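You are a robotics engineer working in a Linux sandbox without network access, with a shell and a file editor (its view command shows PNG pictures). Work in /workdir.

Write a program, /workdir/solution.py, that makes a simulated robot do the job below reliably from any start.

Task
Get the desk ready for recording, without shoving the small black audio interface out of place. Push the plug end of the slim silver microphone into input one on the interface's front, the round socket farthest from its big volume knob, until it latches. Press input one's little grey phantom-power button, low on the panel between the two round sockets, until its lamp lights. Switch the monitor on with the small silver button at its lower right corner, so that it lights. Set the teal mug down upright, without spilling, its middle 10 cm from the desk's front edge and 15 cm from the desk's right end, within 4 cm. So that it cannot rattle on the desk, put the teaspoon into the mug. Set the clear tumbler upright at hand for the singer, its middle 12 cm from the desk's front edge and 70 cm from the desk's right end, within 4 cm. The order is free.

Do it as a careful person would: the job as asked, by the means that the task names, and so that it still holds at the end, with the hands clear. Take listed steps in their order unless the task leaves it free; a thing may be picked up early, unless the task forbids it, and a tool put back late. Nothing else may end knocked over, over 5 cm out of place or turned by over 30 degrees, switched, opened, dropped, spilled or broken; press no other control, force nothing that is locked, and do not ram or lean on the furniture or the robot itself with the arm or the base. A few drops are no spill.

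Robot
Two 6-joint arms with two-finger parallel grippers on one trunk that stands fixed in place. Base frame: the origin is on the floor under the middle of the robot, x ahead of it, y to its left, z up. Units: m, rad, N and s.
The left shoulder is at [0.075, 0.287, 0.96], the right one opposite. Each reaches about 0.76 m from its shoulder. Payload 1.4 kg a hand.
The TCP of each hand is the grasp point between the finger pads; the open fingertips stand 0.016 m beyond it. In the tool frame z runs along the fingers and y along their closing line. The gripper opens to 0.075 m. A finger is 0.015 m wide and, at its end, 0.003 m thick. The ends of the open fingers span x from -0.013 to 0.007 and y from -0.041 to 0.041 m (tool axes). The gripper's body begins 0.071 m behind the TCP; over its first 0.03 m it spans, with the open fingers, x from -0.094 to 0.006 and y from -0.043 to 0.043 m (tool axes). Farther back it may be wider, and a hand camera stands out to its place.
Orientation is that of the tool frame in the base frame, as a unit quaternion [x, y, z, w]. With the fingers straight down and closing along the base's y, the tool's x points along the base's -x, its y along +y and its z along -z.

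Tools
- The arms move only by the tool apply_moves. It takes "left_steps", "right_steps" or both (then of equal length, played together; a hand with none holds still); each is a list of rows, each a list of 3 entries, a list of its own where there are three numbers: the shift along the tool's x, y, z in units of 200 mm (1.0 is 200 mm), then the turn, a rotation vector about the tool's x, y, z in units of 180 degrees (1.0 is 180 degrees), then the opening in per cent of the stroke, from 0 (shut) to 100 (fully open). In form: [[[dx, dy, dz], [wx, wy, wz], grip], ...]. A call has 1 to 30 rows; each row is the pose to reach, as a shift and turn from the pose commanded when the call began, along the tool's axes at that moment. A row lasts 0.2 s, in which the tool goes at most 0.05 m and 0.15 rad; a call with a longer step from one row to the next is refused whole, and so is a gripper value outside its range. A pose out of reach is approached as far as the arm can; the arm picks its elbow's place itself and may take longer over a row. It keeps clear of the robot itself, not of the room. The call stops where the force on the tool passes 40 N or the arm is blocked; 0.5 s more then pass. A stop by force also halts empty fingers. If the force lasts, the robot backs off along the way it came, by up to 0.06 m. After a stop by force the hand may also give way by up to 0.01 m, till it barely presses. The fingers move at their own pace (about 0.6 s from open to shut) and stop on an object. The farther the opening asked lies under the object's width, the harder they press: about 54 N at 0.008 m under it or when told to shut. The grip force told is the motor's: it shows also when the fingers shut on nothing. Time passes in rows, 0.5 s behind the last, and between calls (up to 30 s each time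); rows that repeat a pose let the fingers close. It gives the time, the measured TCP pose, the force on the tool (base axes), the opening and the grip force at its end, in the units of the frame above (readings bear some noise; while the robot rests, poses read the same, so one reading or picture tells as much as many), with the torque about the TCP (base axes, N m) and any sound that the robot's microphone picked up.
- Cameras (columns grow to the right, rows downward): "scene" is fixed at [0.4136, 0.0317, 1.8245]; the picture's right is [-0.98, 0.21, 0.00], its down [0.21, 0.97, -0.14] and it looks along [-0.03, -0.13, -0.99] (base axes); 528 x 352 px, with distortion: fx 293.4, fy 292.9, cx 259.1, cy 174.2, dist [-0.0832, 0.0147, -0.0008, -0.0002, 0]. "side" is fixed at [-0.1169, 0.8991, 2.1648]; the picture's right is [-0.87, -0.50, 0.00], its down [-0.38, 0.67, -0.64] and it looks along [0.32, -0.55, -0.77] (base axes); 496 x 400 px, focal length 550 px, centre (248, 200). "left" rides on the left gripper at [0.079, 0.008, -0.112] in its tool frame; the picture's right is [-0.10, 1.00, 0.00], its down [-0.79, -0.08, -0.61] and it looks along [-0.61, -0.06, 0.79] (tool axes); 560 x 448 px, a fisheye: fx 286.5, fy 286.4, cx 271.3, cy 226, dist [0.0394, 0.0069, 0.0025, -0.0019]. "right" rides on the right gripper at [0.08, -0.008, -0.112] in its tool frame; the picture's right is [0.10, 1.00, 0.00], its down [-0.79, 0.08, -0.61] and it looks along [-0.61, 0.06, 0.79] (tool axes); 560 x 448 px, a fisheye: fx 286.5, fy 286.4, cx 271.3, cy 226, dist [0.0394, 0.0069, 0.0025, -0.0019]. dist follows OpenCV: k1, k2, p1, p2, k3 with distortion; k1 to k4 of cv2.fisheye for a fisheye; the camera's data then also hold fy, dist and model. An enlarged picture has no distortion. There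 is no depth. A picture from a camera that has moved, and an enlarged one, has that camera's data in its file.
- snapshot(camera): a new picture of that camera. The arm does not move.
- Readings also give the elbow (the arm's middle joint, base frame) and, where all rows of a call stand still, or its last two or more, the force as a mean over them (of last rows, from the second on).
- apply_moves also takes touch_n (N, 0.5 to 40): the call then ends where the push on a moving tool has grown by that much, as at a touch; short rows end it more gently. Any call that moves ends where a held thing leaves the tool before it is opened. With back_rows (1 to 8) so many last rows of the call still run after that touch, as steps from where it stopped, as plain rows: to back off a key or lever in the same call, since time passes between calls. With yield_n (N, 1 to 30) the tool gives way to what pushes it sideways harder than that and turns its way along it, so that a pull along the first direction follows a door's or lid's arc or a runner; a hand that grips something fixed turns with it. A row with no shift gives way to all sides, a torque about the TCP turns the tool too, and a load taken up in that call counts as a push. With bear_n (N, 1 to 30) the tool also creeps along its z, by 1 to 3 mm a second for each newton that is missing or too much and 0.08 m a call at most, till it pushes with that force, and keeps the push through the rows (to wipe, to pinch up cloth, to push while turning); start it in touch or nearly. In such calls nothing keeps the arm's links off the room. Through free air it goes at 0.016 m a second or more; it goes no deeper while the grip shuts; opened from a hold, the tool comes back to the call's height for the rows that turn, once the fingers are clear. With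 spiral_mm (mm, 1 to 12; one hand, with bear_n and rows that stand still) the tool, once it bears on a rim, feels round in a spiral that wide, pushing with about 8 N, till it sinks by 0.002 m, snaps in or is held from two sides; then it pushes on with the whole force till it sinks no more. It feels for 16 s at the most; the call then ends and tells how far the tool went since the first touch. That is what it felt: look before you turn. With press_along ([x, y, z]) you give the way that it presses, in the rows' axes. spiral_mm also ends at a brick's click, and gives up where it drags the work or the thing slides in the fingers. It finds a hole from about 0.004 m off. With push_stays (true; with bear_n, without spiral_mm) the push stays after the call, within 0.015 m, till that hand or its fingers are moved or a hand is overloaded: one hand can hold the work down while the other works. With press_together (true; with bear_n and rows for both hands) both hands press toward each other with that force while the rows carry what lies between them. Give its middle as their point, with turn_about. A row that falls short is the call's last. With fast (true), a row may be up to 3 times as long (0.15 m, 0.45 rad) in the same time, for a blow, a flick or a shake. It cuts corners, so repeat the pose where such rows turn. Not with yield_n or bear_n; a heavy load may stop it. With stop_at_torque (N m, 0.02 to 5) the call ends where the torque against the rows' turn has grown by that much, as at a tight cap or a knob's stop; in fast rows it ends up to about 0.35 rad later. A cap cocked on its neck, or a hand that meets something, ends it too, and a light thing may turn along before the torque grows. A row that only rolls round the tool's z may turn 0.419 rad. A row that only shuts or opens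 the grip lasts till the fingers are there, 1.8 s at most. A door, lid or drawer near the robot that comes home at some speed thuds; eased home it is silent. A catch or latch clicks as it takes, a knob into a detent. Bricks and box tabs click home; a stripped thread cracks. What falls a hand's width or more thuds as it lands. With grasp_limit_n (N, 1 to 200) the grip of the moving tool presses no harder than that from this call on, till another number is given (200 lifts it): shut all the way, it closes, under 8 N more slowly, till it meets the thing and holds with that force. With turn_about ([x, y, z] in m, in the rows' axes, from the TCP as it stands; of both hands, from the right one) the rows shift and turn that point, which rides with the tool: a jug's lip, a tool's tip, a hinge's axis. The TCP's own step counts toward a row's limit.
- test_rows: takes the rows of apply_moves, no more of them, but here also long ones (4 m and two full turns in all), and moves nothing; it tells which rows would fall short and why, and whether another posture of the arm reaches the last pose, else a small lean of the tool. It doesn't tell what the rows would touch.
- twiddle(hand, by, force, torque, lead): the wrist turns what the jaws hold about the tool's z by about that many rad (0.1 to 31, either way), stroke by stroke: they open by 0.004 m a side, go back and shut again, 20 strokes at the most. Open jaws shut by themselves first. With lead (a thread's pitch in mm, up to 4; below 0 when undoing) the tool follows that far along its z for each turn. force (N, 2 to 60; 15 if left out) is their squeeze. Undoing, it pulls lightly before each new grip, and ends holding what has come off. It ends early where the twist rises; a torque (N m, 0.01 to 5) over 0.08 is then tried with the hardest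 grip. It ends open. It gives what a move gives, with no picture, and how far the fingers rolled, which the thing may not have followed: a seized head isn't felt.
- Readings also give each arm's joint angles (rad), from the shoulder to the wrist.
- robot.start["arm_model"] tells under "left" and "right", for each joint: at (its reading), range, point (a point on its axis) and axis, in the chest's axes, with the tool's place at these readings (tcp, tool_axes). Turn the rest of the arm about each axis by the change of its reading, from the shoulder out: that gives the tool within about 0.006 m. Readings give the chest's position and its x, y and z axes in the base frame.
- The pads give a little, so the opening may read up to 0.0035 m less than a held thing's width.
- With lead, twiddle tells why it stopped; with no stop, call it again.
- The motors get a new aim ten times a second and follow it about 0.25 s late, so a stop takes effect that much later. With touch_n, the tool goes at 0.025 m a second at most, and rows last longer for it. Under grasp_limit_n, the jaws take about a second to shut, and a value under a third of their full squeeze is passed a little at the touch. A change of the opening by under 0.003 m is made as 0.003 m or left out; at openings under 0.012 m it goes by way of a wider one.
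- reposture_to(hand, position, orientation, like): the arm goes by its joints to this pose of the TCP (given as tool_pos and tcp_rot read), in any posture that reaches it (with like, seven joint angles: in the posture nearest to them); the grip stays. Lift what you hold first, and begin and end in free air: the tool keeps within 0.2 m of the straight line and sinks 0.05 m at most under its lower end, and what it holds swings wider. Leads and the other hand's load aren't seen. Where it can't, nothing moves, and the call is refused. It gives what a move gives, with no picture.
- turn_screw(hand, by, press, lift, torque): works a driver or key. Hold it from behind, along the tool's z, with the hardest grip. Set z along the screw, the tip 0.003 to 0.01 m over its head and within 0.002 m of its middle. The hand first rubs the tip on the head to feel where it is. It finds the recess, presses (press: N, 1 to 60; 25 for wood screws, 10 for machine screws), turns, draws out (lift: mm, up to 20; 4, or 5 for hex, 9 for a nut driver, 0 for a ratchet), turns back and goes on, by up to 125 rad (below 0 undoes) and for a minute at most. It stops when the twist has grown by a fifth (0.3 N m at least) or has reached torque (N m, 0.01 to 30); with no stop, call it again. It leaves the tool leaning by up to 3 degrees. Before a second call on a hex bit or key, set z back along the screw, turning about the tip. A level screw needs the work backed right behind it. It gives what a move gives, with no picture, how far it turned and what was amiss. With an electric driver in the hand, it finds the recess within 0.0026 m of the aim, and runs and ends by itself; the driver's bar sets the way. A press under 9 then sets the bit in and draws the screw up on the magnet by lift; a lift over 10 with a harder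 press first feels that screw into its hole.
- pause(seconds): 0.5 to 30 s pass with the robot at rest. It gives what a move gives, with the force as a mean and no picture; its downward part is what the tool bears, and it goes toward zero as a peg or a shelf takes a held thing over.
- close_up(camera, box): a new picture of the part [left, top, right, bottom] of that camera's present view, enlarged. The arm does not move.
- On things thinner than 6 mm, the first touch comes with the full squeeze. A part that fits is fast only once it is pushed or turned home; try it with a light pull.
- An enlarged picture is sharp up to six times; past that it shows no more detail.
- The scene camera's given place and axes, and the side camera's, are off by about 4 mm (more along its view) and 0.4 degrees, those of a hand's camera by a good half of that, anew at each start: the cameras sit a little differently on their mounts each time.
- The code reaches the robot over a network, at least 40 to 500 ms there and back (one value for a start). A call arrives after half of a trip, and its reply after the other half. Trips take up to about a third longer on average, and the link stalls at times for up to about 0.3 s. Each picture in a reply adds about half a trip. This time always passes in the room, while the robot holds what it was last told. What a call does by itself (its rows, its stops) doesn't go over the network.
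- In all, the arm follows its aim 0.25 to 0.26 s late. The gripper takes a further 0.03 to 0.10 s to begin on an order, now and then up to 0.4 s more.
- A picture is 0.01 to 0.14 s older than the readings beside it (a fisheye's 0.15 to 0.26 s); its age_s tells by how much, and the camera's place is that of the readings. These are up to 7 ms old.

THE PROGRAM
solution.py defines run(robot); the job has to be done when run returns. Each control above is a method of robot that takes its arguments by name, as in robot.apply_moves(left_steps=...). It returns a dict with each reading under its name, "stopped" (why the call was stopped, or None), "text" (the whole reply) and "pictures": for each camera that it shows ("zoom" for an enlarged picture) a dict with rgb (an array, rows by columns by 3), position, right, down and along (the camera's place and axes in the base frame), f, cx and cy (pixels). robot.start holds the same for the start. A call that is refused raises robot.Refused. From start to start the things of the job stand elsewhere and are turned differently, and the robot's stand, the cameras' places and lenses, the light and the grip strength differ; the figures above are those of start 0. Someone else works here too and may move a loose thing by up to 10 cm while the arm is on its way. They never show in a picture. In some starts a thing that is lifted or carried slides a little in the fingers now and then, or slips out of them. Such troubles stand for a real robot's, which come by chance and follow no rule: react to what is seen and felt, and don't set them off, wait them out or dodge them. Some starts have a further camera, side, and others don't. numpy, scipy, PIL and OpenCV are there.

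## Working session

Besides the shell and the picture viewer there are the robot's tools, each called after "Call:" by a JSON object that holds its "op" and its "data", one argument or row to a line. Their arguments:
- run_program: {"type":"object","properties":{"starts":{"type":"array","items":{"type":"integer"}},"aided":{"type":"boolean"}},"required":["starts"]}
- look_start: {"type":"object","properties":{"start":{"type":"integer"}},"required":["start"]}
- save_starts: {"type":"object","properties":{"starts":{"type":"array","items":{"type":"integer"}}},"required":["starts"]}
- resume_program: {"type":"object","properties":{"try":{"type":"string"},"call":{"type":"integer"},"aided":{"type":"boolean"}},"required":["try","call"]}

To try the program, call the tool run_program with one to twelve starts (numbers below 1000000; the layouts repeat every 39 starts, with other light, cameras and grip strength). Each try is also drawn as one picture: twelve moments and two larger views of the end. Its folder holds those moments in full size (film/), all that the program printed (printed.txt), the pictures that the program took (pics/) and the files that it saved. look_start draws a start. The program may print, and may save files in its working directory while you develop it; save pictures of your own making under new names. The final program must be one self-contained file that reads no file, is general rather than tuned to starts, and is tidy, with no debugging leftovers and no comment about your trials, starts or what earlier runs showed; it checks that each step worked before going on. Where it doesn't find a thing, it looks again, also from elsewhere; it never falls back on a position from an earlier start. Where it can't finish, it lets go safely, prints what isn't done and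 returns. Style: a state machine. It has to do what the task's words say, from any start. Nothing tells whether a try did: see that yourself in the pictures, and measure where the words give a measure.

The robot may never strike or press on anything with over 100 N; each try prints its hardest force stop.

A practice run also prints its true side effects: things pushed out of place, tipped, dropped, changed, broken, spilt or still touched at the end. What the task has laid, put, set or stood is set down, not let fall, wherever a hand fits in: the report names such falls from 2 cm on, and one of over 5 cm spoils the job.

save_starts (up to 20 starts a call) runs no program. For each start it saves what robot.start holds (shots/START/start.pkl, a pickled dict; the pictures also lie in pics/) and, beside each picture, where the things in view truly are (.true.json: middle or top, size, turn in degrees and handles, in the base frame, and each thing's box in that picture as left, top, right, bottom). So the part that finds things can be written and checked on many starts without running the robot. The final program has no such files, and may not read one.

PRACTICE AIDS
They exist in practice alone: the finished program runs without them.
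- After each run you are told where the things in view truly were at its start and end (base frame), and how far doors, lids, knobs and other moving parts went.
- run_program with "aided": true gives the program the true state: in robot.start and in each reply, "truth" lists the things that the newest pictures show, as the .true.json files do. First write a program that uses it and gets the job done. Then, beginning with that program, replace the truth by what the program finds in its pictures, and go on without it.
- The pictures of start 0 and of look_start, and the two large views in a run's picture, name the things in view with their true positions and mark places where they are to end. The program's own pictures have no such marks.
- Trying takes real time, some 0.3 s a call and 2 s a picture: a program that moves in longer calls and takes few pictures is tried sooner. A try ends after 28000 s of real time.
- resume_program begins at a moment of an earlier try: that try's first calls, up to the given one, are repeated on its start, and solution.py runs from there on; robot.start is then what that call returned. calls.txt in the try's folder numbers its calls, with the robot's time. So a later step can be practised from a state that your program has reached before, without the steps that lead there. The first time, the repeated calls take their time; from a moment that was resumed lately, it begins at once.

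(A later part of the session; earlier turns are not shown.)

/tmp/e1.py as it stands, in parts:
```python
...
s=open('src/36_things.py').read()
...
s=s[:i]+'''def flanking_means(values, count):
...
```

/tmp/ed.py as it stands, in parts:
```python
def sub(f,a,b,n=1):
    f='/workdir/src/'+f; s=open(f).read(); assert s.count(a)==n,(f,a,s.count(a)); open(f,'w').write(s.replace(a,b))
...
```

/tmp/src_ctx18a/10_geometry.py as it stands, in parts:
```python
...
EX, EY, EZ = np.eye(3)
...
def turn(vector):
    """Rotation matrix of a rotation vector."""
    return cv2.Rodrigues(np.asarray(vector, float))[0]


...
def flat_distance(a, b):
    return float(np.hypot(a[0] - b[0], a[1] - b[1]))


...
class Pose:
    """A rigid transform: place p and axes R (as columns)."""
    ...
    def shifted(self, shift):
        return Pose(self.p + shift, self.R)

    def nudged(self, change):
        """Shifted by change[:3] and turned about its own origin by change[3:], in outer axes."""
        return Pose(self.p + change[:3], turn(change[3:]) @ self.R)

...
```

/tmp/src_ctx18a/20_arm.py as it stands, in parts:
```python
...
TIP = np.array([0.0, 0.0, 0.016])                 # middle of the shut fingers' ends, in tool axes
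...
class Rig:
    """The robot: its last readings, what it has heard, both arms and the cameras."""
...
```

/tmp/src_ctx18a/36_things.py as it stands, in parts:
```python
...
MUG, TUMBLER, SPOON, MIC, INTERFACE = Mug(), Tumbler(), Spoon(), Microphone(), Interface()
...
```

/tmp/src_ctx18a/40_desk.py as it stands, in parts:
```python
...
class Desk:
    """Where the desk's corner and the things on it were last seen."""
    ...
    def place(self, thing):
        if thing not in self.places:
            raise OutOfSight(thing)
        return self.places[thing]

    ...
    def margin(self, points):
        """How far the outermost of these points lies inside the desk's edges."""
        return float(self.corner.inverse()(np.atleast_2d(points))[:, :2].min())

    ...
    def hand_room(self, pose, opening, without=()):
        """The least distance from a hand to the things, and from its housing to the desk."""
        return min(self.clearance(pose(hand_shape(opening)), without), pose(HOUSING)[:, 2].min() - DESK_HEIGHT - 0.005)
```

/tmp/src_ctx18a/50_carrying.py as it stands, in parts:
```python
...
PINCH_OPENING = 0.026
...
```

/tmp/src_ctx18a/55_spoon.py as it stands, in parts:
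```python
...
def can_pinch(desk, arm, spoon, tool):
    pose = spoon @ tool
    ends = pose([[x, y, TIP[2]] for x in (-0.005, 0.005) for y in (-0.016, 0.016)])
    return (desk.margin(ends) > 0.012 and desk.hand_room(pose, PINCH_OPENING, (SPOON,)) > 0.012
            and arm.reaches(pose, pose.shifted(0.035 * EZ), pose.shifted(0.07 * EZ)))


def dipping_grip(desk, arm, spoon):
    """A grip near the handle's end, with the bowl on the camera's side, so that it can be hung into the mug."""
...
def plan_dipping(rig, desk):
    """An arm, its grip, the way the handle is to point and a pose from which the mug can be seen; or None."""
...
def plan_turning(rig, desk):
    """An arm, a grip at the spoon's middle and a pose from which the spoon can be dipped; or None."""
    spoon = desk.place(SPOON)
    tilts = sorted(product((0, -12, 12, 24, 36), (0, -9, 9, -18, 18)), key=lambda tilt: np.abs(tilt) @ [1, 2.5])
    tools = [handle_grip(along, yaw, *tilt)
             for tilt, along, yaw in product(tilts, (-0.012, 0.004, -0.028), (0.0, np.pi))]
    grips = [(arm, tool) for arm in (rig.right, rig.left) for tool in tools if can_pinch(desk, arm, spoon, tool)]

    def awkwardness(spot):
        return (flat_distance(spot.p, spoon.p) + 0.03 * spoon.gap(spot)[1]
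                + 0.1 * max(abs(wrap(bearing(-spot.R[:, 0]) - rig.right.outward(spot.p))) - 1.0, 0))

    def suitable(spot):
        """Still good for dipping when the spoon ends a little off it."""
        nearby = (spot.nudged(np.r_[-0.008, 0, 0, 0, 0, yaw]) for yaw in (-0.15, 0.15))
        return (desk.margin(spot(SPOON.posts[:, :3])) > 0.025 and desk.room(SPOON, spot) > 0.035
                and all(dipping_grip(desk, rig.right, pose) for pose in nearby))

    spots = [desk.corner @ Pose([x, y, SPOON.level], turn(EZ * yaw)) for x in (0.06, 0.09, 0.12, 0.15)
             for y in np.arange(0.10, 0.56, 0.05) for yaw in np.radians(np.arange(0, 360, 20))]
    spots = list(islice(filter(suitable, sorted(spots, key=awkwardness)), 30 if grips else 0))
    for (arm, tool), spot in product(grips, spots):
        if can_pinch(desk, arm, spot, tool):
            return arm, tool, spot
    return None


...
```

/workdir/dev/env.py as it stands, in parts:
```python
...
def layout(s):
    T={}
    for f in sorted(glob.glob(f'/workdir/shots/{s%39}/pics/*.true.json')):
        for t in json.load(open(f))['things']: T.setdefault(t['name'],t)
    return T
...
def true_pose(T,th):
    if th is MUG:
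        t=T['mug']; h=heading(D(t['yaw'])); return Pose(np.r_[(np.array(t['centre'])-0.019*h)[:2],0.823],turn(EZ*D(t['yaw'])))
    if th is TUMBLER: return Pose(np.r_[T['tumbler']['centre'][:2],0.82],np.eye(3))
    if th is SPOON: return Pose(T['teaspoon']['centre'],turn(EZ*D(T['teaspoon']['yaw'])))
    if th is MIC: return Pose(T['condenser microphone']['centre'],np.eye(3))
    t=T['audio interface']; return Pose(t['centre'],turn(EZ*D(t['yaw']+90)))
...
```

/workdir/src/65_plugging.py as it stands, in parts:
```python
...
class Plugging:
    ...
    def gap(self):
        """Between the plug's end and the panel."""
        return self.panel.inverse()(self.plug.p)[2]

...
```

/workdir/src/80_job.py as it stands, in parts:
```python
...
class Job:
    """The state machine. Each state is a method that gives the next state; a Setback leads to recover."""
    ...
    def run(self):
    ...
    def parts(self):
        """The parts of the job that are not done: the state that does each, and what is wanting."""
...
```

```bash
cd /workdir && cat src/20_arm.py
```

```text
# ---------------------------------------------------------------- arms

JOINTS = [0, 1, 3, 4, 5, 6]
STIFFNESS = np.array([80.0, 80.0, 80.0, 10.0, 10.0, 10.0])       # N m / rad
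FRICTION_LAG = np.array([3.0, 13.0, 8.0, 6.0, 6.0, 4.0]) * 1e-3  # rad a sliding joint trails by
LEAST_BEND, STRETCHED_BEND = 0.58, 0.2            # of the elbow; near straight, its friction reads as a large force
LEEWAY_STEP, MOST_LEEWAY = 0.008, 0.024           # by which plans may cut into the margins kept for errors
STROKE = 0.075
ROW_TIME = 0.2
TRAVEL_HEIGHT = DESK_HEIGHT + 0.15                # over all that stands on the desk's front part
TIP = np.array([0.0, 0.0, 0.016])                 # middle of the shut fingers' ends, in tool axes

# Points on the outside of one finger (y from its inner face) and of the rest of the hand, in tool axes.
BLADE = np.array([[5, 3, 16], [-5, 3, 16], [5, 5, 3], [-16, 5, 3], [5, 8, -9], [-28, 8, -9], [5, 15, -33],
                  [-22, 15, -33], [-50, 10, -33], [5, 30, -65], [-30, 30, -65], [-70, 10, -50], [-94, 10, -65]]) / 1000
HOUSING = np.array([[x, side * y, z] for side in (-1, 1) for x, y, z in (
    (10, 43, -75), (-44, 43, -75), (-97, 43, -75), (10, 15, -75), (-97, 15, -75), (-98, 20, -120),
    (30, 8, -130), (55, 8, -130), (78, 20, -130), (90, 20, -115), (104, 20, -133),
    (-14, 20, -160), (-76, 20, -160), (-5, 40, -210), (-105, 40, -200), (-44, 62, -200))]) / 1000
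BODY_MARGIN = np.interp(HOUSING[:, 2], (-0.2, -0.11, -0.075), (0.014, 0.017, 0.034))


class Setback(Exception):
    """A step did not work out; the state machine decides what comes next."""


class NoWay(Setback):
    """No plan was found within the present margins."""


class OutOfSight(Setback):
    """A picture does not show what was sought in it."""

    def __init__(self, thing):
        super().__init__(f"{thing.name} is not in sight")
        self.thing = thing


def hand_shape(opening):
    finger = BLADE + [0, opening / 2, 0]
    return np.vstack([finger, finger * [1, -1, 1], HOUSING])


class Chain:
    """Forward and inverse kinematics of one arm."""

    def __init__(self, model, chest):
        self.rest = np.array(model["at"])[JOINTS]
        self.low, self.high = np.array(model["range"])[JOINTS].T
        self.low[2] = max(self.low[2], LEAST_BEND)
        self.points = chest(np.array(model["point"])[JOINTS])
        self.axes = unit(np.array(model["axis"])[JOINTS]) @ chest.R.T
        self.tool = chest @ Pose(model["tcp"], squared_up(np.array(model["tool_axes"]).T))
        self.base = self.points[0]

    def links(self, q):
        """The tool's pose, and a point on and the direction of each joint's axis."""
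        R, t, points, axes = np.eye(3), np.zeros(3), [], []
        for point, axis, angle in zip(self.points, self.axes, q - self.rest):
            points.append(R @ point + t)
            axes.append(R @ axis)
            R = R @ turn(axis * angle)
            t = points[-1] - R @ point
        return Pose(t, R) @ self.tool, np.array(points), np.array(axes)

    def forward(self, q):
        return self.links(q)[0]

    def give(self, q, force, at):
        """How far the joints' aims must lead for the tool to push with force at a point."""
        _, points, axes = self.links(q)
        return np.cross(axes, at - points) @ force / STIFFNESS

    def nearest(self, pose, seed=None, margin=0.0, lever=0.2):
        """The joint angles that come nearest to a pose, and by how much they miss it; lever (m) weighs the turn."""
        if seed is None:
            swing = (bearing(pose.p - self.base) - bearing(self.tool.p - self.base)) * self.axes[0, 2]
            seed = np.array([self.rest[0] + swing, 0.6, 1.5, 0.5, 1.57, 0.0])
        low, high = self.low + margin, self.high - margin
        q = np.clip(seed, low, high)
        for _ in range(40):
            tool, points, axes = self.links(q)
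            miss = np.r_[pose.p - tool.p, lever * turn_of(pose.R @ tool.R.T)]
            jac = np.vstack([np.cross(axes, tool.p - points).T, lever * axes.T])
            for _ in range(2):
                step = np.linalg.solve(jac.T @ jac + 1e-5 * np.eye(6), jac.T @ miss)
                jac[:, ((q <= low) & (step < 0)) | ((q >= high) & (step > 0))] = 0
            if np.abs(step).max() < 2e-5:
                break
            q = np.clip(q + step * min(1.0, 0.4 / np.abs(step).max()), low, high)
        return q, np.linalg.norm(miss)

    def solve(self, pose, seed=None, margin=0.0):
        """Joint angles for a pose, or None where the arm cannot take it."""
        q, miss = self.nearest(pose, seed, margin)
        return q if miss < 0.001 else None


class Arm:
    """One arm. It keeps track of the commanded pose, which the soft joints trail."""

    def __init__(self, rig, side):
        self.rig, self.side = rig, side
        self.sign = 1.0 if side == "left" else -1.0
        start = rig.reply
        chest = Pose(start["chest position"], squared_up(np.array(start["chest axes"]).T))
        self.chain = Chain(start["arm_model"][side], chest)
        self.aim = self.pose
        self.opening = self.width
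        self.sliding = np.zeros(6)          # the way each joint last slid
        self.free_lead = np.zeros(6)        # the joints' lead when the hand last hung free
        self.way_in = np.zeros(6)           # how far each joint goes in a run-up
        self.pressing = False
        self.mount = self.pose.inverse() @ Picture(start["pictures"][side]).pose
        self.rest_pose = Pose([0.0, self.sign * 0.62, 1.0], tool_turn(self.sign * 120 * DEGREE, 0))

    def reading(self, name):
        return self.rig.reply[f"{self.side}_{name}"]

    @property
    def pose(self):
        return Pose(self.reading("tool_pos"), Rotation.from_quat(self.reading("tcp_rot")).as_matrix())

    @property
    def width(self):
        return float(self.reading("gripper_width"))

    @property
    def holds(self):
        """Whether the fingers were told to shut and have something between them."""
        return self.opening == 0 and self.width > 0.0009

    @property
    def joints(self):
        read = np.array(self.reading("joint angles"))[JOINTS]
        solved = self.chain.solve(self.pose, read)
        return read if solved is None or np.abs(solved - read).max() > 0.02 else solved

    def outward(self, point):
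        """The direction from the shoulder to a point, as an angle."""
        return bearing(point - self.chain.base)

    def meets_body(self, pose, leeway):
        """Whether the hand would come too near the shoulder, or the slab that bears both arms."""
        x, y, z = (pose(HOUSING) - self.chain.base).T
        shoulder = x ** 2 + y ** 2 + np.maximum(z - 0.06, 0) ** 2 < 0.08 ** 2
        beyond = np.array([x - 0.10 + leeway, self.sign * y - 0.13, z + 0.059])
        return bool(np.any(shoulder | (np.linalg.norm(np.maximum(beyond, 0), axis=0) < BODY_MARGIN)))

    def reaches(self, *poses, strictly=False):
        """Whether the arm can take all these poses with some room left in every joint."""
        q, leeway = None, min(self.rig.leeway, 0.0) if strictly else self.rig.leeway
        for pose in poses:
            q = None if self.meets_body(pose, leeway) else self.chain.solve(pose, q, margin=0.075 - 3 * leeway)
            if q is None:
                return False
        return True

    def solve(self, pose, seed=None):
        q = self.chain.solve(pose, self.joints if seed is None else seed)
        if q is None:
            q = self.chain.solve(pose)
        if q is None:
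            raise Setback(f"the {self.side} arm cannot reach {np.round(pose.p, 2)}")
        return q

    def aimed_joints(self):
        return self.chain.nearest(self.aim, self.joints)[0]

    def lead(self):
        """How far the joints' aims lie ahead of the joints."""
        return self.aimed_joints() - self.joints

    def hanging_lead(self):
        """The present lead, which must not come from touching something unawares."""
        lead = self.lead()
        if not self.pressing and np.any(np.abs(lead) > FRICTION_LAG + 0.045):
            raise Setback(f"the {self.side} hand has run into something")
        return lead

    def within_range(self, q):
        """The pose of the joint angles nearest to these that the arm can take."""
        return self.chain.forward(np.clip(q, self.chain.low + 0.003, self.chain.high - 0.003))

    def play(self, poses, **options):
        """Command one pose a row."""
        before = self.joints
        for first in range(0, len(poses), 30):
            chunk = poses[first:first + 30]
            back = self.aim.inverse()
            grip = float(np.clip(100 * self.opening / STROKE, 0, 100))
            rows = [[(step.p / 0.2).tolist(), (turn_of(step.R) / np.pi).tolist(), grip]
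                    for step in (back @ pose for pose in chunk)]
            reply = self.rig.call("apply_moves", **{f"{self.side}_steps": rows}, **options)
            short = re.search(r"out of reach.*?row (\d+)", reply["text"])
            self.aim = chunk[int(short[1]) - 1 if short else -1]
            if reply["stopped"]:
                for arm in self.rig.arms.values():
                    arm.aim, arm.pressing = arm.pose, False
            if short:
                self.rig.leeway = max(self.rig.leeway - LEEWAY_STEP, -LEEWAY_STEP)
            if reply["stopped"] or short:
                self.sliding = np.zeros(6)
                raise Setback(f"the {self.side} arm stopped early: {reply['stopped'] or 'out of reach'}")
        moved = self.joints - before
        self.sliding = np.where(np.abs(moved) > 0.003, np.sign(moved), self.sliding)

    def glide(self, *path, speed=0.15, spin=0.55, rest=0):
        """Straight lines from the commanded pose through these, easing in and out."""
        bend = min(self.joints[2], self.chain.nearest(path[-1], self.joints)[0][2])
        path, speed = [self.aim, *path], speed * np.clip(bend / LEAST_BEND, 0.4, 1.0) ** 2
        times = [max(d / speed, a / spin) for d, a in (u.gap(v) for u, v in zip(path, path[1:]))]
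        clock = np.r_[0.0, np.cumsum(np.maximum(times, 1e-6))]
        ramp = 2 if clock[-1] > 3 * ROW_TIME else 0
        pace = np.convolve(np.ones(int(np.ceil(clock[-1] / ROW_TIME))), np.ones(ramp + 1))
        poses = []
        for place in np.interp(np.cumsum(pace) / pace.sum() * clock[-1], clock, np.arange(len(path))):
            i = min(int(place), len(path) - 2)
            poses.append(path[i].toward(path[i + 1], place - i))
        self.play(poses + poses[-1:] * rest)

    def joint_path(self, start, end):
        count = int(np.abs(end - start).max() / 0.08) + 1
        return [self.within_range(start + (end - start) * (i + 1) / count) for i in range(count)]

    def aim_joints(self, q, **pace):
        self.glide(*self.joint_path(self.aimed_joints(), q), **pace)

    def column(self, q, rise):
        """Joint angles on the way straight up; the wrist gives where it cannot keep its turn."""
        start, way = self.chain.forward(q), [q]
        for height in np.linspace(0, rise, int(rise / 0.02) + 2)[1:]:
            way.append(self.chain.nearest(start.shifted(height * EZ), way[-1], margin=0.01, lever=0.04)[0])
        return way

    def travel(self, goal, load=np.zeros((0, 3)), speed=0.22):
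        """Straight up, across above the things on the desk, and straight down; load is points in tool axes."""
        shape = np.vstack([hand_shape(self.opening), load])
        ends = self.aimed_joints(), self.solve(goal, self.chain.nearest(goal)[0])
        rises = [TRAVEL_HEIGHT - self.chain.forward(q)(shape)[:, 2].min() for q in ends]
        for extra in np.arange(0, 0.13, 0.03):
            up, down = (self.column(q, max(rise + extra, 0)) for q, rise in zip(ends, rises))
            across = self.joint_path(up[-1], down[-1])
            if all(pose(shape)[:, 2].min() > TRAVEL_HEIGHT - 0.01 and not self.meets_body(pose, self.rig.leeway)
                   for pose in across):
                break
        if rises[0] + extra > 0:
            self.glide(*map(self.chain.forward, up), speed=min(speed, 0.15))
        self.glide(*across, speed=speed)
        self.glide(*map(self.chain.forward, down[::-1]), speed=min(speed, 0.15), rest=1)

    def follow(self, path, **pace):
        """Take the hand itself along a path: the present lead, which bears any load, is kept."""
        q, lead, aims = self.joints, self.hanging_lead(), []
        for pose in path:
            q = self.solve(pose, q)
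            aims.append(self.within_range(q + lead))
        self.glide(*aims, **pace)

    def step_to(self, pose, speed=0.05, lead=None, brisk=False):
        """A short, exact move: the lead is kept, but for the friction of the joints that turn round."""
        q = self.joints
        target = self.solve(pose, q)
        way = np.where(np.abs(target - q) > 0.002, np.sign(target - q), self.sliding)
        lead = (self.hanging_lead() if lead is None else lead) + (way - self.sliding) * FRICTION_LAG
        if brisk:
            self.play([self.within_range(q + share * (target - q) + lead) for share in (0.5, 0.85, 1, 1)])
        else:
            self.glide(self.within_range(q + lead), self.within_range(target + lead), speed=speed, spin=0.4, rest=1)
        self.sliding = way

    def run_up(self, pose):
        """Come to a pose with all joints sliding, so that friction errs alike each time."""
        aim = self.solve(pose) + self.free_lead
        self.glide(self.within_range(aim - self.way_in), speed=0.06, rest=1)
        self.play([self.within_range(aim - self.way_in * max(1 - row / 7, 0)) for row in range(1, 9)])
        self.sliding = np.sign(self.way_in)

    def miss(self, pose, point, way):
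        """How far a point of the tool lies from its place at a pose, sideways to a direction."""
        off = self.pose(point) - pose(point)
        return off - way * (off @ way)

    def line_up(self, pose, way, point, tolerance):
        """Run up to a pose in free air, from which the hand is to go on along a way, till a point of it is in line."""
        q = self.solve(pose)
        onward = self.solve(pose.shifted(0.01 * way), q) - q
        self.way_in = np.where(onward < 0, -1, 1) * np.maximum(np.abs(onward), 0.012 + 2 * FRICTION_LAG)
        self.free_lead = self.hanging_lead()
        for gain in (1.0, 0.7, 0.6, 0.5, 0.5, 0.5):
            self.run_up(pose)
            self.free_lead += gain * (self.hanging_lead() - self.free_lead)
            note("  line", (self.pose(point) - pose(point)) * 1e3)
            if np.linalg.norm(self.miss(pose, point, way)) < tolerance:
                break

    def poise(self):
        """Note the lead that the hand needs while it touches nothing."""
        self.free_lead = self.lead()

    def lean(self, force, at, pose=None, speed=0.04):
        """Aim the joints past a pose, or past where they are, so that the tool pushes with force at a point."""
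        q = self.joints if pose is None else self.solve(pose)
        self.pressing = bool(np.any(force))
        self.aim_joints(q + self.free_lead + self.chain.give(self.joints, force, at), speed=speed, spin=0.25, rest=2)

    def relax(self):
        self.lean(np.zeros(3), self.pose.p)

    def draw_back(self, pose, **pace):
        """Stop pushing, after a run-up, and go straight to a pose in free air."""
        self.pressing, self.sliding = False, np.sign(self.way_in)
        self.step_to(pose, lead=self.free_lead, **pace)

    def touch_down(self, depth, step=0.003):
        """Sink until the hand stays behind its command, as it does on something solid."""
        start, height = self.aim, self.pose.p[2]
        self.poise()
        for sunk in np.arange(step, depth + step, step):
            self.glide(start.shifted(-sunk * EZ), speed=0.03, rest=1)
            if self.pose.p[2] - (height - sunk) > 0.004:
                return
        raise Setback(f"the {self.side} hand felt nothing under it")

    @contextmanager
    def stretched(self):
        """Let the elbow go nearly straight for a while."""
        self.chain.low[2] = STRETCHED_BEND
        try:
            yield
        finally:
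            self.chain.low[2] = LEAST_BEND

    def grip(self, opening, **options):
        self.opening = opening
        self.play([self.aim] * 2, **options)

    def park(self):
        """Wait beside the desk, out of the cameras' way, with the commanded pose known anew."""
        if self.aim.gap(self.rest_pose)[0] > 0.001:
            self.opening = max(self.opening, 0.02)
            self.travel(self.rest_pose)
            self.settle_at(self.rest_pose)

    def settle_at(self, pose):
        orientation = Rotation.from_matrix(pose.R).as_quat()
        self.rig.call("reposture_to", hand=self.side, position=pose.p.tolist(), orientation=orientation.tolist())
        self.aim = pose


class Rig:
    """The robot: its last readings, what it has heard, both arms and the cameras."""

    def __init__(self, robot):
        self.robot, self.reply, self.heard, self.leeway = robot, robot.start, "", 0.0
        self.scene_error = np.zeros(3)      # of the scene camera's stated place, as the hands find it
        self.left, self.right = Arm(self, "left"), Arm(self, "right")
        self.arms = {"left": self.left, "right": self.right}

    def call(self, name, **arguments):
        try:
            reply = getattr(self.robot, name)(**arguments)
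        except self.robot.Refused as refusal:
            raise Setback(f"{name} was refused: {refusal}") from None
        if "left_tool_pos" in reply:
            self.reply = reply
        self.heard += f"{reply.get('heard', '')} "
        return reply

    def lens(self, camera):
        """A camera as it stands now, for working out where things will show."""
        lens = Picture(self.robot.start["pictures"][camera])
        if camera in self.arms:
            lens.pose = self.arms[camera].pose @ self.arms[camera].mount
        elif camera == "scene":
            lens.pose = lens.pose.shifted(self.scene_error)
        return lens

    def _picture(self, camera, data):
        return Picture(data, self.lens(camera).pose.p)

    def snapshot(self, camera):
        return self._picture(camera, self.call("snapshot", camera=camera)["pictures"][camera])

    def close_up(self, camera, points, radius=0.0):
        """An enlarged picture that takes in these points and so much room around them."""
        lens = self.lens(camera)
        around = np.vstack([lens.pose.R.T[:2], -lens.pose.R.T[:2]]) * radius
        pixels = lens.pixel(np.reshape(points, (-1, 1, 3)) + around).reshape(-1, 2)
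        low, high = np.maximum(pixels.min(0), 0), np.minimum(pixels.max(0), lens.size)
        if np.any(high - low < 8):
            raise Setback(f"the {camera} camera does not cover {np.round(np.mean(np.atleast_2d(points), 0), 2)}")
        box = [int(v) for v in np.r_[np.floor(low), np.ceil(high)]]
        return self._picture(camera, self.call("close_up", camera=camera, box=box)["pictures"]["zoom"])
```

```bash
cd /workdir && cat dev/env.py; ls shots | tr '\n' ' '; cat src/50_carrying.py; cat > dev/sp.py <<'E'
def main(robot):
    job=Job(robot); parts=job.parts
    job.parts=lambda: [p for p in parts() if p[0] in (job.put_spoon_in_mug,)]
    job.run()
E
tools/mk.sh dev/sp.py
```

```text
import pickle,glob,json,sys,time
def note(*a): pass
for _f in sorted(glob.glob("/workdir/src/[1-8]*.py")): exec(compile(open(_f).read(),_f,"exec"))
np.set_printoptions(precision=4, suppress=True, linewidth=200); D=np.radians
def log(run): return pickle.load(open(f'/workdir/runs/{run}/log.pkl','rb'))
def pic(r): return Picture(list(r['pictures'].values())[0])
def tagged(run,tag): return [pic(r) for n,k,r in log(run) if r.get('tag')==tag]
def truth(r): return {t['name']:t for t in r.get('truth',[])}
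def flat(p,pose,a0,a1,b0,b1,s):
    A,B=np.meshgrid(np.arange(a0,a1,1/s),np.arange(b1,b0,-1/s))
    im=p.sample(p.pixel(pose(np.stack([A,B,0*A],-1)/1e3))).copy()
    return im
def ticks(im,a0,a1,b0,b1,s,step=10):
    im=im.copy()
    for A in range(int(np.ceil(a0/step)*step),int(a1),step): x=int((A-a0)*s); cv2.putText(im,str(A),(x+1,10),0,0.35,(255,255,0)); cv2.line(im,(x,0),(x,14),(255,255,0))
    for B in range(int(np.ceil(b0/step)*step),int(b1),step): y=int((b1-B)*s); cv2.putText(im,str(B),(0,y),0,0.35,(255,255,0)); cv2.line(im,(0,y),(14,y),(255,255,0))
    return im
def show(rows,name='a'):
    rows=[np.hstack([cv2.copyMakeBorder(i,0,max(j.shape[0] for j in r)-i.shape[0],0,0,0) for i in r]) if isinstance(r,list) else r for r in rows]
    W=max(r.shape[1] for r in rows); cv2.imwrite(f'/workdir/view/{name}.png',np.vstack([cv2.copyMakeBorder(r,0,0,0,W-r.shape[1],0) for r in rows])[:,:,::-1])
def grid(ims,cols,name='a'): show([ims[i:i+cols] for i in range(0,len(ims),cols)],name)
def true_panel(T):
    g=T['audio interface']; a=heading(np.radians(g['yaw'])); R=turn(a*np.radians(g['tilt']-90))@np.c_[a,EZ,np.cross(a,EZ)]
    return Pose(np.array(g['centre'])-R@[0.0895,0.0005,-0.0645],R)
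def true_bezel(T):
    o=np.array(T['desk front']['top'])-[0.385,0.25,0.728]
    return Pose(o+[0.722,0.135,0.868],turn(-EZ*0.195)@np.c_[-EY,EZ,-EX])
def overlay(p,pose,edges_of,im=None,k=1):
    im=(p.rgb.copy() if k==1 else cv2.resize(p.rgb,None,fx=k,fy=k,interpolation=cv2.INTER_CUBIC)) if im is None else im
    for line,_,_ in edges_of(pose.inverse()(p.pose.p)):
        for q in p.pixel(pose(line)):
            if np.all(np.abs(q)<5000): cv2.circle(im,tuple(np.round(((q+0.5)*k-0.5)).astype(int)),1,(0,255,0),-1)
    return im
def tool_of(r,side): return Pose(r[side+'_tool_pos'],Rotation.from_quat(r[side+'_tcp_rot']).as_matrix())
def withtool(run,side):
    last=None
    for i,(n,k,r) in enumerate(log(run)):
        if 'left_tool_pos' in r: last=r
        if n in('snapshot','close_up') and k['camera']==side: yield i,r.get('tag'),pic(r),tool_of(last,side),last[side+'_gripper_width']
def true_mic(T):
    return Pose(np.array(T['condenser microphone']['centre'])+[0.08,0,0],np.c_[EZ,EY,-EX])
def layout(s):
    T={}
    for f in sorted(glob.glob(f'/workdir/shots/{s%39}/pics/*.true.json')):
        for t in json.load(open(f))['things']: T.setdefault(t['name'],t)
    return T
S=[3,5,6,10,14,17,24,26,27,30,33,36]
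def ortho(ps,z,g):
    P=Pose([0.42,0,z],np.c_[-EY,EX,EZ]); out=None
    for p in ps:
        f,seen=flattened(p,P,560,290,g)
        out=f*seen[...,None] if out is None else np.where(seen[...,None],f,out)
    return out
def true_pose(T,th):
    if th is MUG:
        t=T['mug']; h=heading(D(t['yaw'])); return Pose(np.r_[(np.array(t['centre'])-0.019*h)[:2],0.823],turn(EZ*D(t['yaw'])))
    if th is TUMBLER: return Pose(np.r_[T['tumbler']['centre'][:2],0.82],np.eye(3))
    if th is SPOON: return Pose(T['teaspoon']['centre'],turn(EZ*D(T['teaspoon']['yaw'])))
    if th is MIC: return Pose(T['condenser microphone']['centre'],np.eye(3))
    t=T['audio interface']; return Pose(t['centre'],turn(EZ*D(t['yaw']+90)))
def P_(run,i):
    n,k,r=log(run)[i]; return Picture(list(r['pictures'].values())[0])
0 1 10 11 12 13 14 15 16 17 18 19 2 20 21 22 23 24 25 26 27 28 29 3 30 31 32 33 34 35 36 37 38 4 5 6 7 8 9 

# ---------------------------------------------------------------- carrying

PINCH_OPENING = 0.026


def look_in_hand(rig, arm, thing, grip):
    """Where a held thing sits in the tool's axes; grip is where it sat before."""
    if not arm.holds:
        raise Setback(f"{thing.name} is not in the hand")
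    if thing is SPOON and arm.width < 0.003:
        return grip                               # it has rolled on edge, and shows no outline
    guess = arm.pose @ grip
    picture = rig.close_up(arm.side, guess(thing.posts[:, :3]), 0.012 + thing.posts[:, 3].max())
    pose, share = thing.held(picture, guess)
    note("held", thing, share, guess.inverse()(pose.p) * 1e3, np.degrees(turn_of(guess.R.T @ pose.R)).round(0), arm.width)
    if share < thing.least_held_share:
        raise Setback(f"{thing.name} has slipped in the hand")
    return arm.pose.inverse() @ pose


def low_way(desk, arm, thing, grip, start, end, without=()):
    """The lowest straight way for the hand that takes a held thing from one pose to another, or None."""
    count = int(max(start.gap(end)[0] / 0.02, start.gap(end)[1] / 0.1)) + 2
    for height in (0.015, 0.035, 0.06, 0.09, 0.12):
        poses = [start.toward(end, share).shifted(height * EZ) for share in np.linspace(0, 1, count)]
        hands = [pose @ grip.inverse() for pose in poses]
        if all(desk.room(thing, pose, without) > 0.008 and desk.hand_room(hand, 0.02, (thing, *without)) > 0.008
               for pose, hand in zip(poses, hands)) and arm.reaches(*hands):
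            return hands
    return None


def lay_down(arm, pose, opening):
    """Lower the hand onto a pose until it feels the desk, let the thing come to rest between the fingers, and rise."""
    arm.step_to(pose.shifted(0.012 * EZ))
    arm.touch_down(0.036)
    arm.relax()
    arm.grip(max(arm.width + 0.005, 0.012))
    arm.grip(opening)
    arm.glide(arm.aim.shifted(0.04 * EZ), speed=0.05)


def let_go(arm):
    """Lower whatever the hand still holds till it rests on something, and open."""
    with suppress(Setback):
        arm.glide(arm.aim.shifted(-0.012 * EZ), speed=0.03, rest=1)
        arm.touch_down(0.25, 0.005)
        arm.relax()
    arm.grip(arm.width + 0.02)
    arm.glide(arm.aim.shifted(0.04 * EZ), speed=0.05)


# ---------------------------------------------------------------- the mug and the tumbler, pinched by their walls

def off_handle(vessel, tool):
    """Whether a grip, given in the vessel's axes, keeps clear of its handle."""
    return vessel is not MUG or abs(bearing(tool(TIP))) > 50 * DEGREE


def rim_grips(desk, arm, vessel):
    """Tool poses in the vessel's axes that pinch its wall, the handiest first."""
    pose = desk.place(vessel)
    natural, options = arm.outward(pose.p) - bearing(pose.R[:, 0]), []
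    for swing in np.arange(-75, 76, 15):
        for pitch in (22, 10, 34, 0, 45):
            for side in (-1, 1):
                R = tool_turn(natural + swing * DEGREE, pitch * DEGREE)
                tool = Pose(side * vessel.wall * R[:, 1] - vessel.pinch * EZ - R @ TIP, R)
                room = desk.hand_room(pose @ tool, PINCH_OPENING, (vessel,))
                if room > 0.005 and all(off_handle(vessel, Pose(0 * EZ, turn(EZ * a)) @ tool) for a in (-0.3, 0.3)):
                    options.append((abs(swing) + 1.5 * abs(pitch - 22) + 3000 * max(0.025 - room, 0), tool))
    return [tool for _, tool in sorted(options, key=lambda option: option[0])]


def plan_move(rig, desk, vessel, spot):
    """An arm and a grip that take a vessel's middle to a spot, and the pose that it ends in; or None."""
    start = desk.place(vessel)
    riders = (SPOON,) if vessel is MUG and desk.spoon_in_mug() else ()
    for arm in sorted(rig.arms.values(), key=lambda arm: flat_distance(arm.chain.base, spot)):
        for tool in rim_grips(desk, arm, vessel):
            if not arm.reaches(*((start @ tool).shifted(rise * EZ) for rise in (0, 0.04, 0.09))):
                continue
            for spin in (0.0, -0.4, 0.4, -0.8, 0.8):
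                R = turn(EZ * spin) @ start.R
                end = Pose(spot - R @ vessel.middle, R)
                if (desk.room(vessel, end, riders) > 0.005 and arm.reaches(end @ tool, (end @ tool).shifted(0.05 * EZ))
                        and desk.hand_room(end @ tool, PINCH_OPENING, (vessel, *riders)) > 0.008):
                    way = low_way(desk, arm, vessel, tool.inverse(), start, end, riders)
                    if way:
                        return arm, tool, end, way
    return None


def pinch_vessel(rig, desk, arm, vessel, tool):
    """Close the fingers on its wall. Gives how far from its known place the hand has found it."""
    known = desk.places[vessel]
    arm.opening = STROKE
    arm.travel((known @ tool).shifted(0.09 * EZ))
    seen = look_from_hand(rig, desk, arm, vessel)
    if not off_handle(vessel, seen.inverse() @ Pose(seen.p, known.R) @ tool):
        raise Setback(f"{vessel.name} has been turned")
    arm.opening = PINCH_OPENING
    arm.step_to(Pose(seen.p, known.R) @ tool.shifted(0.045 * EZ), speed=0.08)
    seen = Pose(look_at(rig, arm.side, vessel, seen, 0.012).p, known.R)
    arm.step_to(seen @ tool.shifted((vessel.pinch + 0.008) * EZ))
    arm.step_to(seen @ tool, speed=0.03)
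    note("pinch", (seen @ tool).inverse()(arm.pose.p) * 1e3, (seen.p - known.p) * 1e3)
    if arm.pose.p[2] > (seen @ tool).p[2] + 0.008:
        raise Setback(f"the fingers do not get astride the wall of {vessel.name}")
    arm.poise()
    arm.grip(0.0, grasp_limit_n=45)
    return seen.p - known.p


def stand_vessel(arm, vessel, grip, start):
    """Set it down under the hand, as upright and as low as it stood at the start, and let go."""
    here = arm.pose @ grip
    down = Pose([*here.p[:2], start.p[2]], turn(EZ * (bearing(here.R[:, 0]) - bearing(start.R[:, 0]))) @ start.R)
    hand = down @ grip.inverse()
    arm.follow([hand.shifted(0.004 * EZ)], speed=0.025)
    arm.lean(np.zeros(3), down.p, hand.shifted(-0.003 * EZ), speed=0.02)
    note("down", (arm.pose.p - hand.p) * 1e3)
    arm.grip(PINCH_OPENING)
    arm.glide(arm.aim.shifted((vessel.pinch + 0.025) * EZ), speed=0.05)


def move_vessel(rig, desk, vessel, plan):
    arm, tool, end, way = plan
    known = desk.places[vessel]
    offset = pinch_vessel(rig, desk, arm, vessel, tool)
    grip = tool.inverse()
    start = arm.pose @ grip
    try:
        grip = look_in_hand(rig, arm, vessel, grip)
        start = arm.pose @ grip
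        # Most of the offset is the error of the camera and the arm, which holds at the other end too.
        shifts = np.linspace(offset, 0.75 * desk.offset + offset[2] * EZ, len(way))
        way = [hand.shifted(shift) for hand, shift in zip(way, shifts)]
        arm.lean(vessel.weight * EZ, start.p - 0.05 * EZ, speed=0.03)
        for _ in range(2):
            arm.step_to(way[0], speed=0.03)
        arm.follow(way, speed=0.07, spin=0.25, rest=1)
        desk.places[vessel] = end
        if vessel is MUG and desk.spoon_in_mug():
            desk.places[SPOON] = end @ known.inverse() @ desk.places[SPOON]
        grip = look_in_hand(rig, arm, vessel, grip)
    finally:
        arm.pressing = arm.holds
        if arm.holds:
            stand_vessel(arm, vessel, grip, start)


def plan_making_room(rig, desk, possible):
    """A vessel, and a plan to move it, after which possible(desk) would be true; or None."""
    steps = sorted(product((0.0, 0.05, 0.1), (0.0, -0.05, 0.05, -0.1, 0.1)), key=lambda step: np.hypot(*step))
    for (ahead, aside), vessel in product(steps, GOALS):
        if vessel in desk.places:
            spot = desk.goal(vessel) + desk.corner.R @ [ahead, aside, 0]
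            plan = desk.margin(spot) > 0.06 and plan_move(rig, desk, vessel, spot)
            if plan and possible(desk.imagined(vessel, plan[2])):
                return vessel, plan
    return None
```

Call:
{"op": "run_program", "data": {
  "starts": [504],
  "aided": true
}}

```text
start 504: the program ran to its end; ended at 290 s after 169 calls; force stops 0; side effects: none; picture: runs/080_start504/film.png
truly, at the start (base frame, m): audio interface middle [0.559, -0.061, 0.761], turned -79.0 degrees; mug middle [0.463, -0.336, 0.775], turned 85.0 degrees; desk front top [0.385, 0.25, 0.728], turned -90.0 degrees; teaspoon middle [0.4, -0.167, 0.735], turned 102.0 degrees; tumbler middle [0.538, 0.131, 0.774], turned -130.0 degrees; condenser microphone middle [0.332, 0.2, 0.738], turned -90.0 degrees; headphone volume knob middle [0.51, -0.167, 0.783], turned to 0.0 degrees (shut 0.0, open 270.0); main volume knob middle [0.503, -0.139, 0.776], turned to 45.0 degrees (shut 0.0, open 270.0); monitor mix knob middle [0.491, -0.069, 0.779], turned to 135.0 degrees (shut 0.0, open 270.0); input two gain knob middle [0.487, -0.051, 0.78], turned to 0.0 degrees (shut 0.0, open 270.0); headphone plug middle [0.515, -0.167, 0.755], turned -79.0 degrees; memory card middle [0.546, 0.182, 0.729], turned -78.0 degrees; enter key middle [0.584, 0.24, 0.736], slid to -0.0 (shut 0.0, open 0.002); keypad point key middle [0.584, 0.258, 0.736], slid to -0.0 (shut 0.0, open 0.002); keypad zero key middle [0.583, 0.284, 0.736], slid to -0.0 (shut 0.0, open 0.002); keypad equals key middle [0.603, 0.241, 0.738], slid to -0.0 (shut 0.0, open 0.002)
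truly, at the end (base frame, m): audio interface middle [0.559, -0.061, 0.761], turned -79.0 degrees; mug middle [0.463, -0.336, 0.775], turned 85.0 degrees; desk front top [0.385, 0.25, 0.728], turned -90.0 degrees; teaspoon middle [0.482, -0.358, 0.798], turned 168.0 degrees; tumbler middle [0.538, 0.131, 0.774], turned -130.0 degrees
truly, parts that move: headphone volume knob turns from 0 (shut) to 270 (open) degrees: 0 at the start, 0 to 0 on the way, 0 at the end; main volume knob turns from 0 (shut) to 270 (open) degrees: 45 at the start, 45 to 45 on the way, 45 at the end; monitor mix knob turns from 0 (shut) to 270 (open) degrees: 135 at the start, 135 to 135 on the way, 135 at the end; input two gain knob turns from 0 (shut) to 270 (open) degrees: 0 at the start, 0 to 0 on the way, 0 at the end; enter key slides from 0 (shut) to 2 (open) mm: -0 at the start, -0 to -0 on the way, -0 at the end; keypad point key slides from 0 (shut) to 2 (open) mm: -0 at the start, -0 to -0 on the way, -0 at the end; keypad zero key slides from 0 (shut) to 2 (open) mm: -0 at the start, -0 to -0 on the way, -0 at the end; keypad equals key slides from 0 (shut) to 2 (open) mm: -0 at the start, -0 to -0 on the way, -0 at the end
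The desk is ready for recording.
```

```bash
cd /workdir; grep -v "^.*  line\|cal " runs/080_start504/notes.txt | cut -c1-200 | head -90
```

```text
#0 t0 == prepare
#14 t23 == look
#18 t23 survey scene interface [ 0.555 -0.07   0.778]y10 err [-4. -9.] 0
#18 t23 corner scene [ 0.257 -0.429  0.728]y1 err [ 2.3 -9. ]
#19 t23 find the mug 0 0.808
#19 t23 survey scene mug [ 0.46  -0.359  0.823]y84 err [-1. -4.4] -1
#20 t23 find the tumbler 0 0.942
#20 t23 survey scene tumbler [0.536 0.124 0.82 ]y0 err [-1.9 -6.5] 0
#21 t23 find the teaspoon 0 0.75
#21 t23 survey scene teaspoon [ 0.399 -0.173  0.735]y102 err [-0.9 -5.9] 0
#22 t23 find the microphone 0 0.994
#22 t23 survey scene microphone [0.33  0.193 0.738]y0 err [-1.8 -6.6] 0
#22 t23 == choose
#22 t23 == put_spoon_in_mug
#26 t47 find the teaspoon 1 0.758
#28 t51 find the teaspoon 1 0.792
#32 t58 touch [ 0.1 -0.7 10.7] [ -1.2 18.8 -10.1]
#36 t63 held teaspoon 0.258 [-6.6 -0.8 -0.5] [ 1. -3. -1.] 0.0049
#48 t82 == look
#53 t96 realign [-0.2 10.  0. ]
#54 t96 survey scene interface [ 0.555 -0.06   0.778]y10 err [-4.2 1. ] 0
#55 t96 find the mug 0 0.838
#55 t96 survey scene mug [ 0.46  -0.349  0.823]y83 err [-1.2 5.5] -2
#56 t96 find the tumbler 0 0.942
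#56 t96 survey scene tumbler [0.536 0.135 0.82 ]y1 err [-2.1 3.5] 1
#57 t96 find the teaspoon 0 0.875
#57 t96 survey scene teaspoon [ 0.371 -0.188  0.735]y122 err [-1.1 4.9] 0
#58 t96 find the microphone 0 0.965
#58 t96 survey scene microphone [0.33  0.203 0.738]y-0 err [-2.  3.3] 0
#58 t96 == choose
#58 t96 == put_spoon_in_mug
#62 t112 find the teaspoon 1 0.733
#64 t116 find the teaspoon 1 0.75
#68 t123 touch [ 0.5 -2.7 9.3] [-2.2 7.9 -8.5]
#72 t128 held teaspoon 0.375 [-7.4 1.4 -0.9] [-3. -2. 1.] 0.0049
#83 t145 == look
#88 t160 realign [ 0.1 13.  0. ]
#89 t160 survey scene interface [ 0.555 -0.057  0.778]y10 err [-3.9 4. ] 0
#90 t160 find the mug 0 0.846
#90 t160 survey scene mug [ 0.46  -0.346  0.823]y83 err [-0.9 8.5] -2
#91 t160 find the tumbler 0 0.942
#91 t160 survey scene tumbler [0.536 0.138 0.82 ]y1 err [-1.8 6.5] 1
#92 t160 find the teaspoon 0 0.758
#92 t160 survey scene teaspoon [ 0.378 -0.174  0.735]y141 err [-1.5 7.4] -2
#93 t160 find the microphone 0 0.994
#93 t160 survey scene microphone [0.33  0.206 0.738]y-0 err [-1.6 6.3] 0
#93 t160 == choose
#93 t160 == put_spoon_in_mug
#96 t172 find the teaspoon 1 0.542
#98 t176 find the teaspoon 1 0.55
#100 t180 find the teaspoon 1 0.708
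#104 t187 touch [-0.7 0.4 7.3] [ 2.6 -5.3 -7.3]
#108 t192 held teaspoon 0.617 [ 2.  0.7 -1. ] [6. 4. 0.] 0.0061
#120 t210 == look
#124 t219 realign [ 1.7 11.2 0. ]
#125 t219 survey scene interface [ 0.557 -0.059  0.778]y10 err [-2.3 2.2] 0
#126 t219 find the mug 0 0.846
#126 t219 survey scene mug [ 0.462 -0.348  0.823]y85 err [0.7 6.7] 0
#127 t219 find the tumbler 0 0.933
#127 t219 survey scene tumbler [0.538 0.136 0.82 ]y1 err [-0.2 4.7] 1
#128 t219 find the teaspoon 0 0.792
#128 t219 survey scene teaspoon [ 0.371 -0.161  0.735]y140 err [0.7 5.6] -1
#129 t219 find the microphone 0 0.994
#129 t219 survey scene microphone [0.332 0.204 0.738]y-0 err [-0.  4.5] 0
#129 t219 == choose
#129 t219 == put_spoon_in_mug
#132 t229 find the teaspoon 1 0.667
#134 t233 find the teaspoon 1 0.625
#139 t242 touch [-1.3 -1.  5.3] [-0.3 -2.2 -7. ]
#143 t247 held teaspoon 0.609 [ 1.7 1. -0.2] [5. 4. 0.] 0.0069
#147 t253 find the mug 1 0.854
#151 t260 held teaspoon 0.443 [-0.2 -1.6 -0. ] [2. 0. 1.] 0.0069
#155 t269 dip [ 4. -1.6 8.1] [ 3.5 -7.6 2.5] <spoon [0.485, -0.357, 0.803] y171.0 t63>
#156 t269 wall 1
#158 t274 == check_spoon
#162 t280 find the mug 1 0.908
#162 t280 lean 0.8730345 [351.  0. 67.]
#162 t280 in mug 6.13 <spoon [0.482, -0.358, 0.798] y168.0 t67>
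#162 t280 == look
#165 t288 realign [ 2.2 10.3 0. ]
#166 t288 survey scene interface [ 0.557 -0.06   0.778]y10 err [-1.8 1.3] 0
#167 t288 find the mug 0 0.831
#167 t288 survey scene mug [ 0.463 -0.349  0.823]y83 err [1.3 5.9] -2
#168 t288 find the tumbler 0 0.942
#168 t288 survey scene tumbler [0.538 0.135 0.82 ]y1 err [0.3 3.8] 1
#169 t288 find the microphone 0 0.988
#169 t288 survey scene microphone [0.332 0.204 0.738]y-0 err [0.4 3.6] 0
#169 t288 == choose
#169 t288 == finish
#169 t288 end real 431 cpu 33.5
```

```bash
cd /workdir && python3 - <<'E'
exec(open('/tmp/ed.py').read())
sub('55_spoon.py','''    return (desk.margin(ends) > 0.012 and desk.hand_room(pose, PINCH_OPENING, (SPOON,)) > 0.012
''','''    return (desk.margin(ends) > np.clip(0.012 - arm.rig.leeway / 2, 0.002, 0.012)
            and desk.hand_room(pose, PINCH_OPENING, (SPOON,)) > 0.012
''')
sub('55_spoon.py','(-0.012, 0.004, -0.028), (0.0, np.pi)','(-0.012, 0.004, -0.028, 0.013), (0.0, np.pi)')
E
cat > dev/sq.py <<'E'
exec(open('/workdir/dev/env.py').read())
from multiprocessing import Pool
class R_:
    Refused=Exception
    def __init__(s,k): s.start=pickle.load(open(f'/workdir/shots/{k%39}/start.pkl','rb'))
def world(k):
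    rig=Rig(R_(k)); T=layout(k); X,Y,_=T['desk front']['top']
    pl={}
    for th in (MUG,TUMBLER,SPOON,MIC,INTERFACE):
        try: pl[th]=true_pose(T,th)
        except KeyError: pass
    b=pl[INTERFACE]; pl[INTERFACE]=Pose([*b.p[:2],0.778],b.R)
    return rig,Desk(Pose([X-0.13,Y-0.67,0.728],np.eye(3)),pl)
def plan(rig,desk):
    for rig.leeway in (0,0.008,0.016,0.024):
        p=plan_dipping(rig,desk)
        if p: return 'dip',p
        p=not dipping_grip(desk,rig.right,desk.place(SPOON)) and plan_turning(rig,desk)
        if p: return 'turn',p
    return 'none',None
def one(k):
    rig,desk=world(k)
    if SPOON not in desk.places or MUG not in desk.places: return k,'?',0,0,0
    t=time.process_time(); kind,p=plan(rig,desk); t=time.process_time()-t; ok=1
    if kind=='turn':
        rng=np.random.default_rng(k); ok=np.mean([bool(dipping_grip(desk,rig.right,p[2].nudged(np.r_[0,0,0,0,0,rng.normal()*0.06]).shifted(np.r_[rng.normal(size=2)*0.008,0]))) for _ in range(30)])
        return k,kind,rig.leeway,round(t,1),round(ok,2),p[0].side,round(flat_distance(p[2].p,desk.place(SPOON).p),3),round(np.degrees(p[2].gap(desk.place(SPOON))[1]))
    return k,kind,rig.leeway,round(t,1),ok
if __name__=='__main__':
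    rig,desk=world(522); desk.places[SPOON]=Pose([0.318,-0.334,0.735],turn(EZ*D(38)))
    k,p=plan(rig,desk); print(k,rig.leeway,p and (p[0].side,p[1](TIP),p[2].p))
    with Pool(4) as P:
        r=P.map(one,range(39))
    for x in r:
        if x[1]!='dip': print(x)
    print(np.mean([x[4] for x in r if x[1]=='turn']))
E
nproc; time OMP_NUM_THREADS=1 OPENBLAS_NUM_THREADS=1 python3 dev/sq.py
```

```text
2
turn 0 ('right', array([ 0.0175,  0.    , -0.005 ]), array([ 0.365, -0.27 ,  0.735]))
(0, 'turn', 0, 1.1, np.float64(1.0), 'right', 0.028, 94)
(6, 'turn', 0, 1.3, np.float64(1.0), 'right', 0.01, 105)
(9, 'turn', 0, 0.5, np.float64(1.0), 'right', 0.032, 67)
(10, 'turn', 0, 1.1, np.float64(1.0), 'right', 0.029, 96)
(11, 'turn', 0, 1.1, np.float64(1.0), 'right', 0.052, 91)
(13, 'turn', 0, 0.9, np.float64(1.0), 'right', 0.025, 27)
(14, 'turn', 0, 0.9, np.float64(1.0), 'right', 0.053, 61)
(18, 'turn', 0, 1.1, np.float64(1.0), 'right', 0.036, 6)
(24, 'turn', 0, 1.1, np.float64(1.0), 'right', 0.021, 18)
(32, 'turn', 0, 1.6, np.float64(1.0), 'right', 0.028, 98)
(33, 'turn', 0, 1.1, np.float64(0.63), 'right', 0.045, 58)
(34, 'turn', 0, 1.3, np.float64(1.0), 'right', 0.016, 69)
(36, 'turn', 0, 1.3, np.float64(0.97), 'right', 0.025, 38)
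0.9692307692307693
real	0m9.882s
user	0m16.779s
sys	0m0.260s
```

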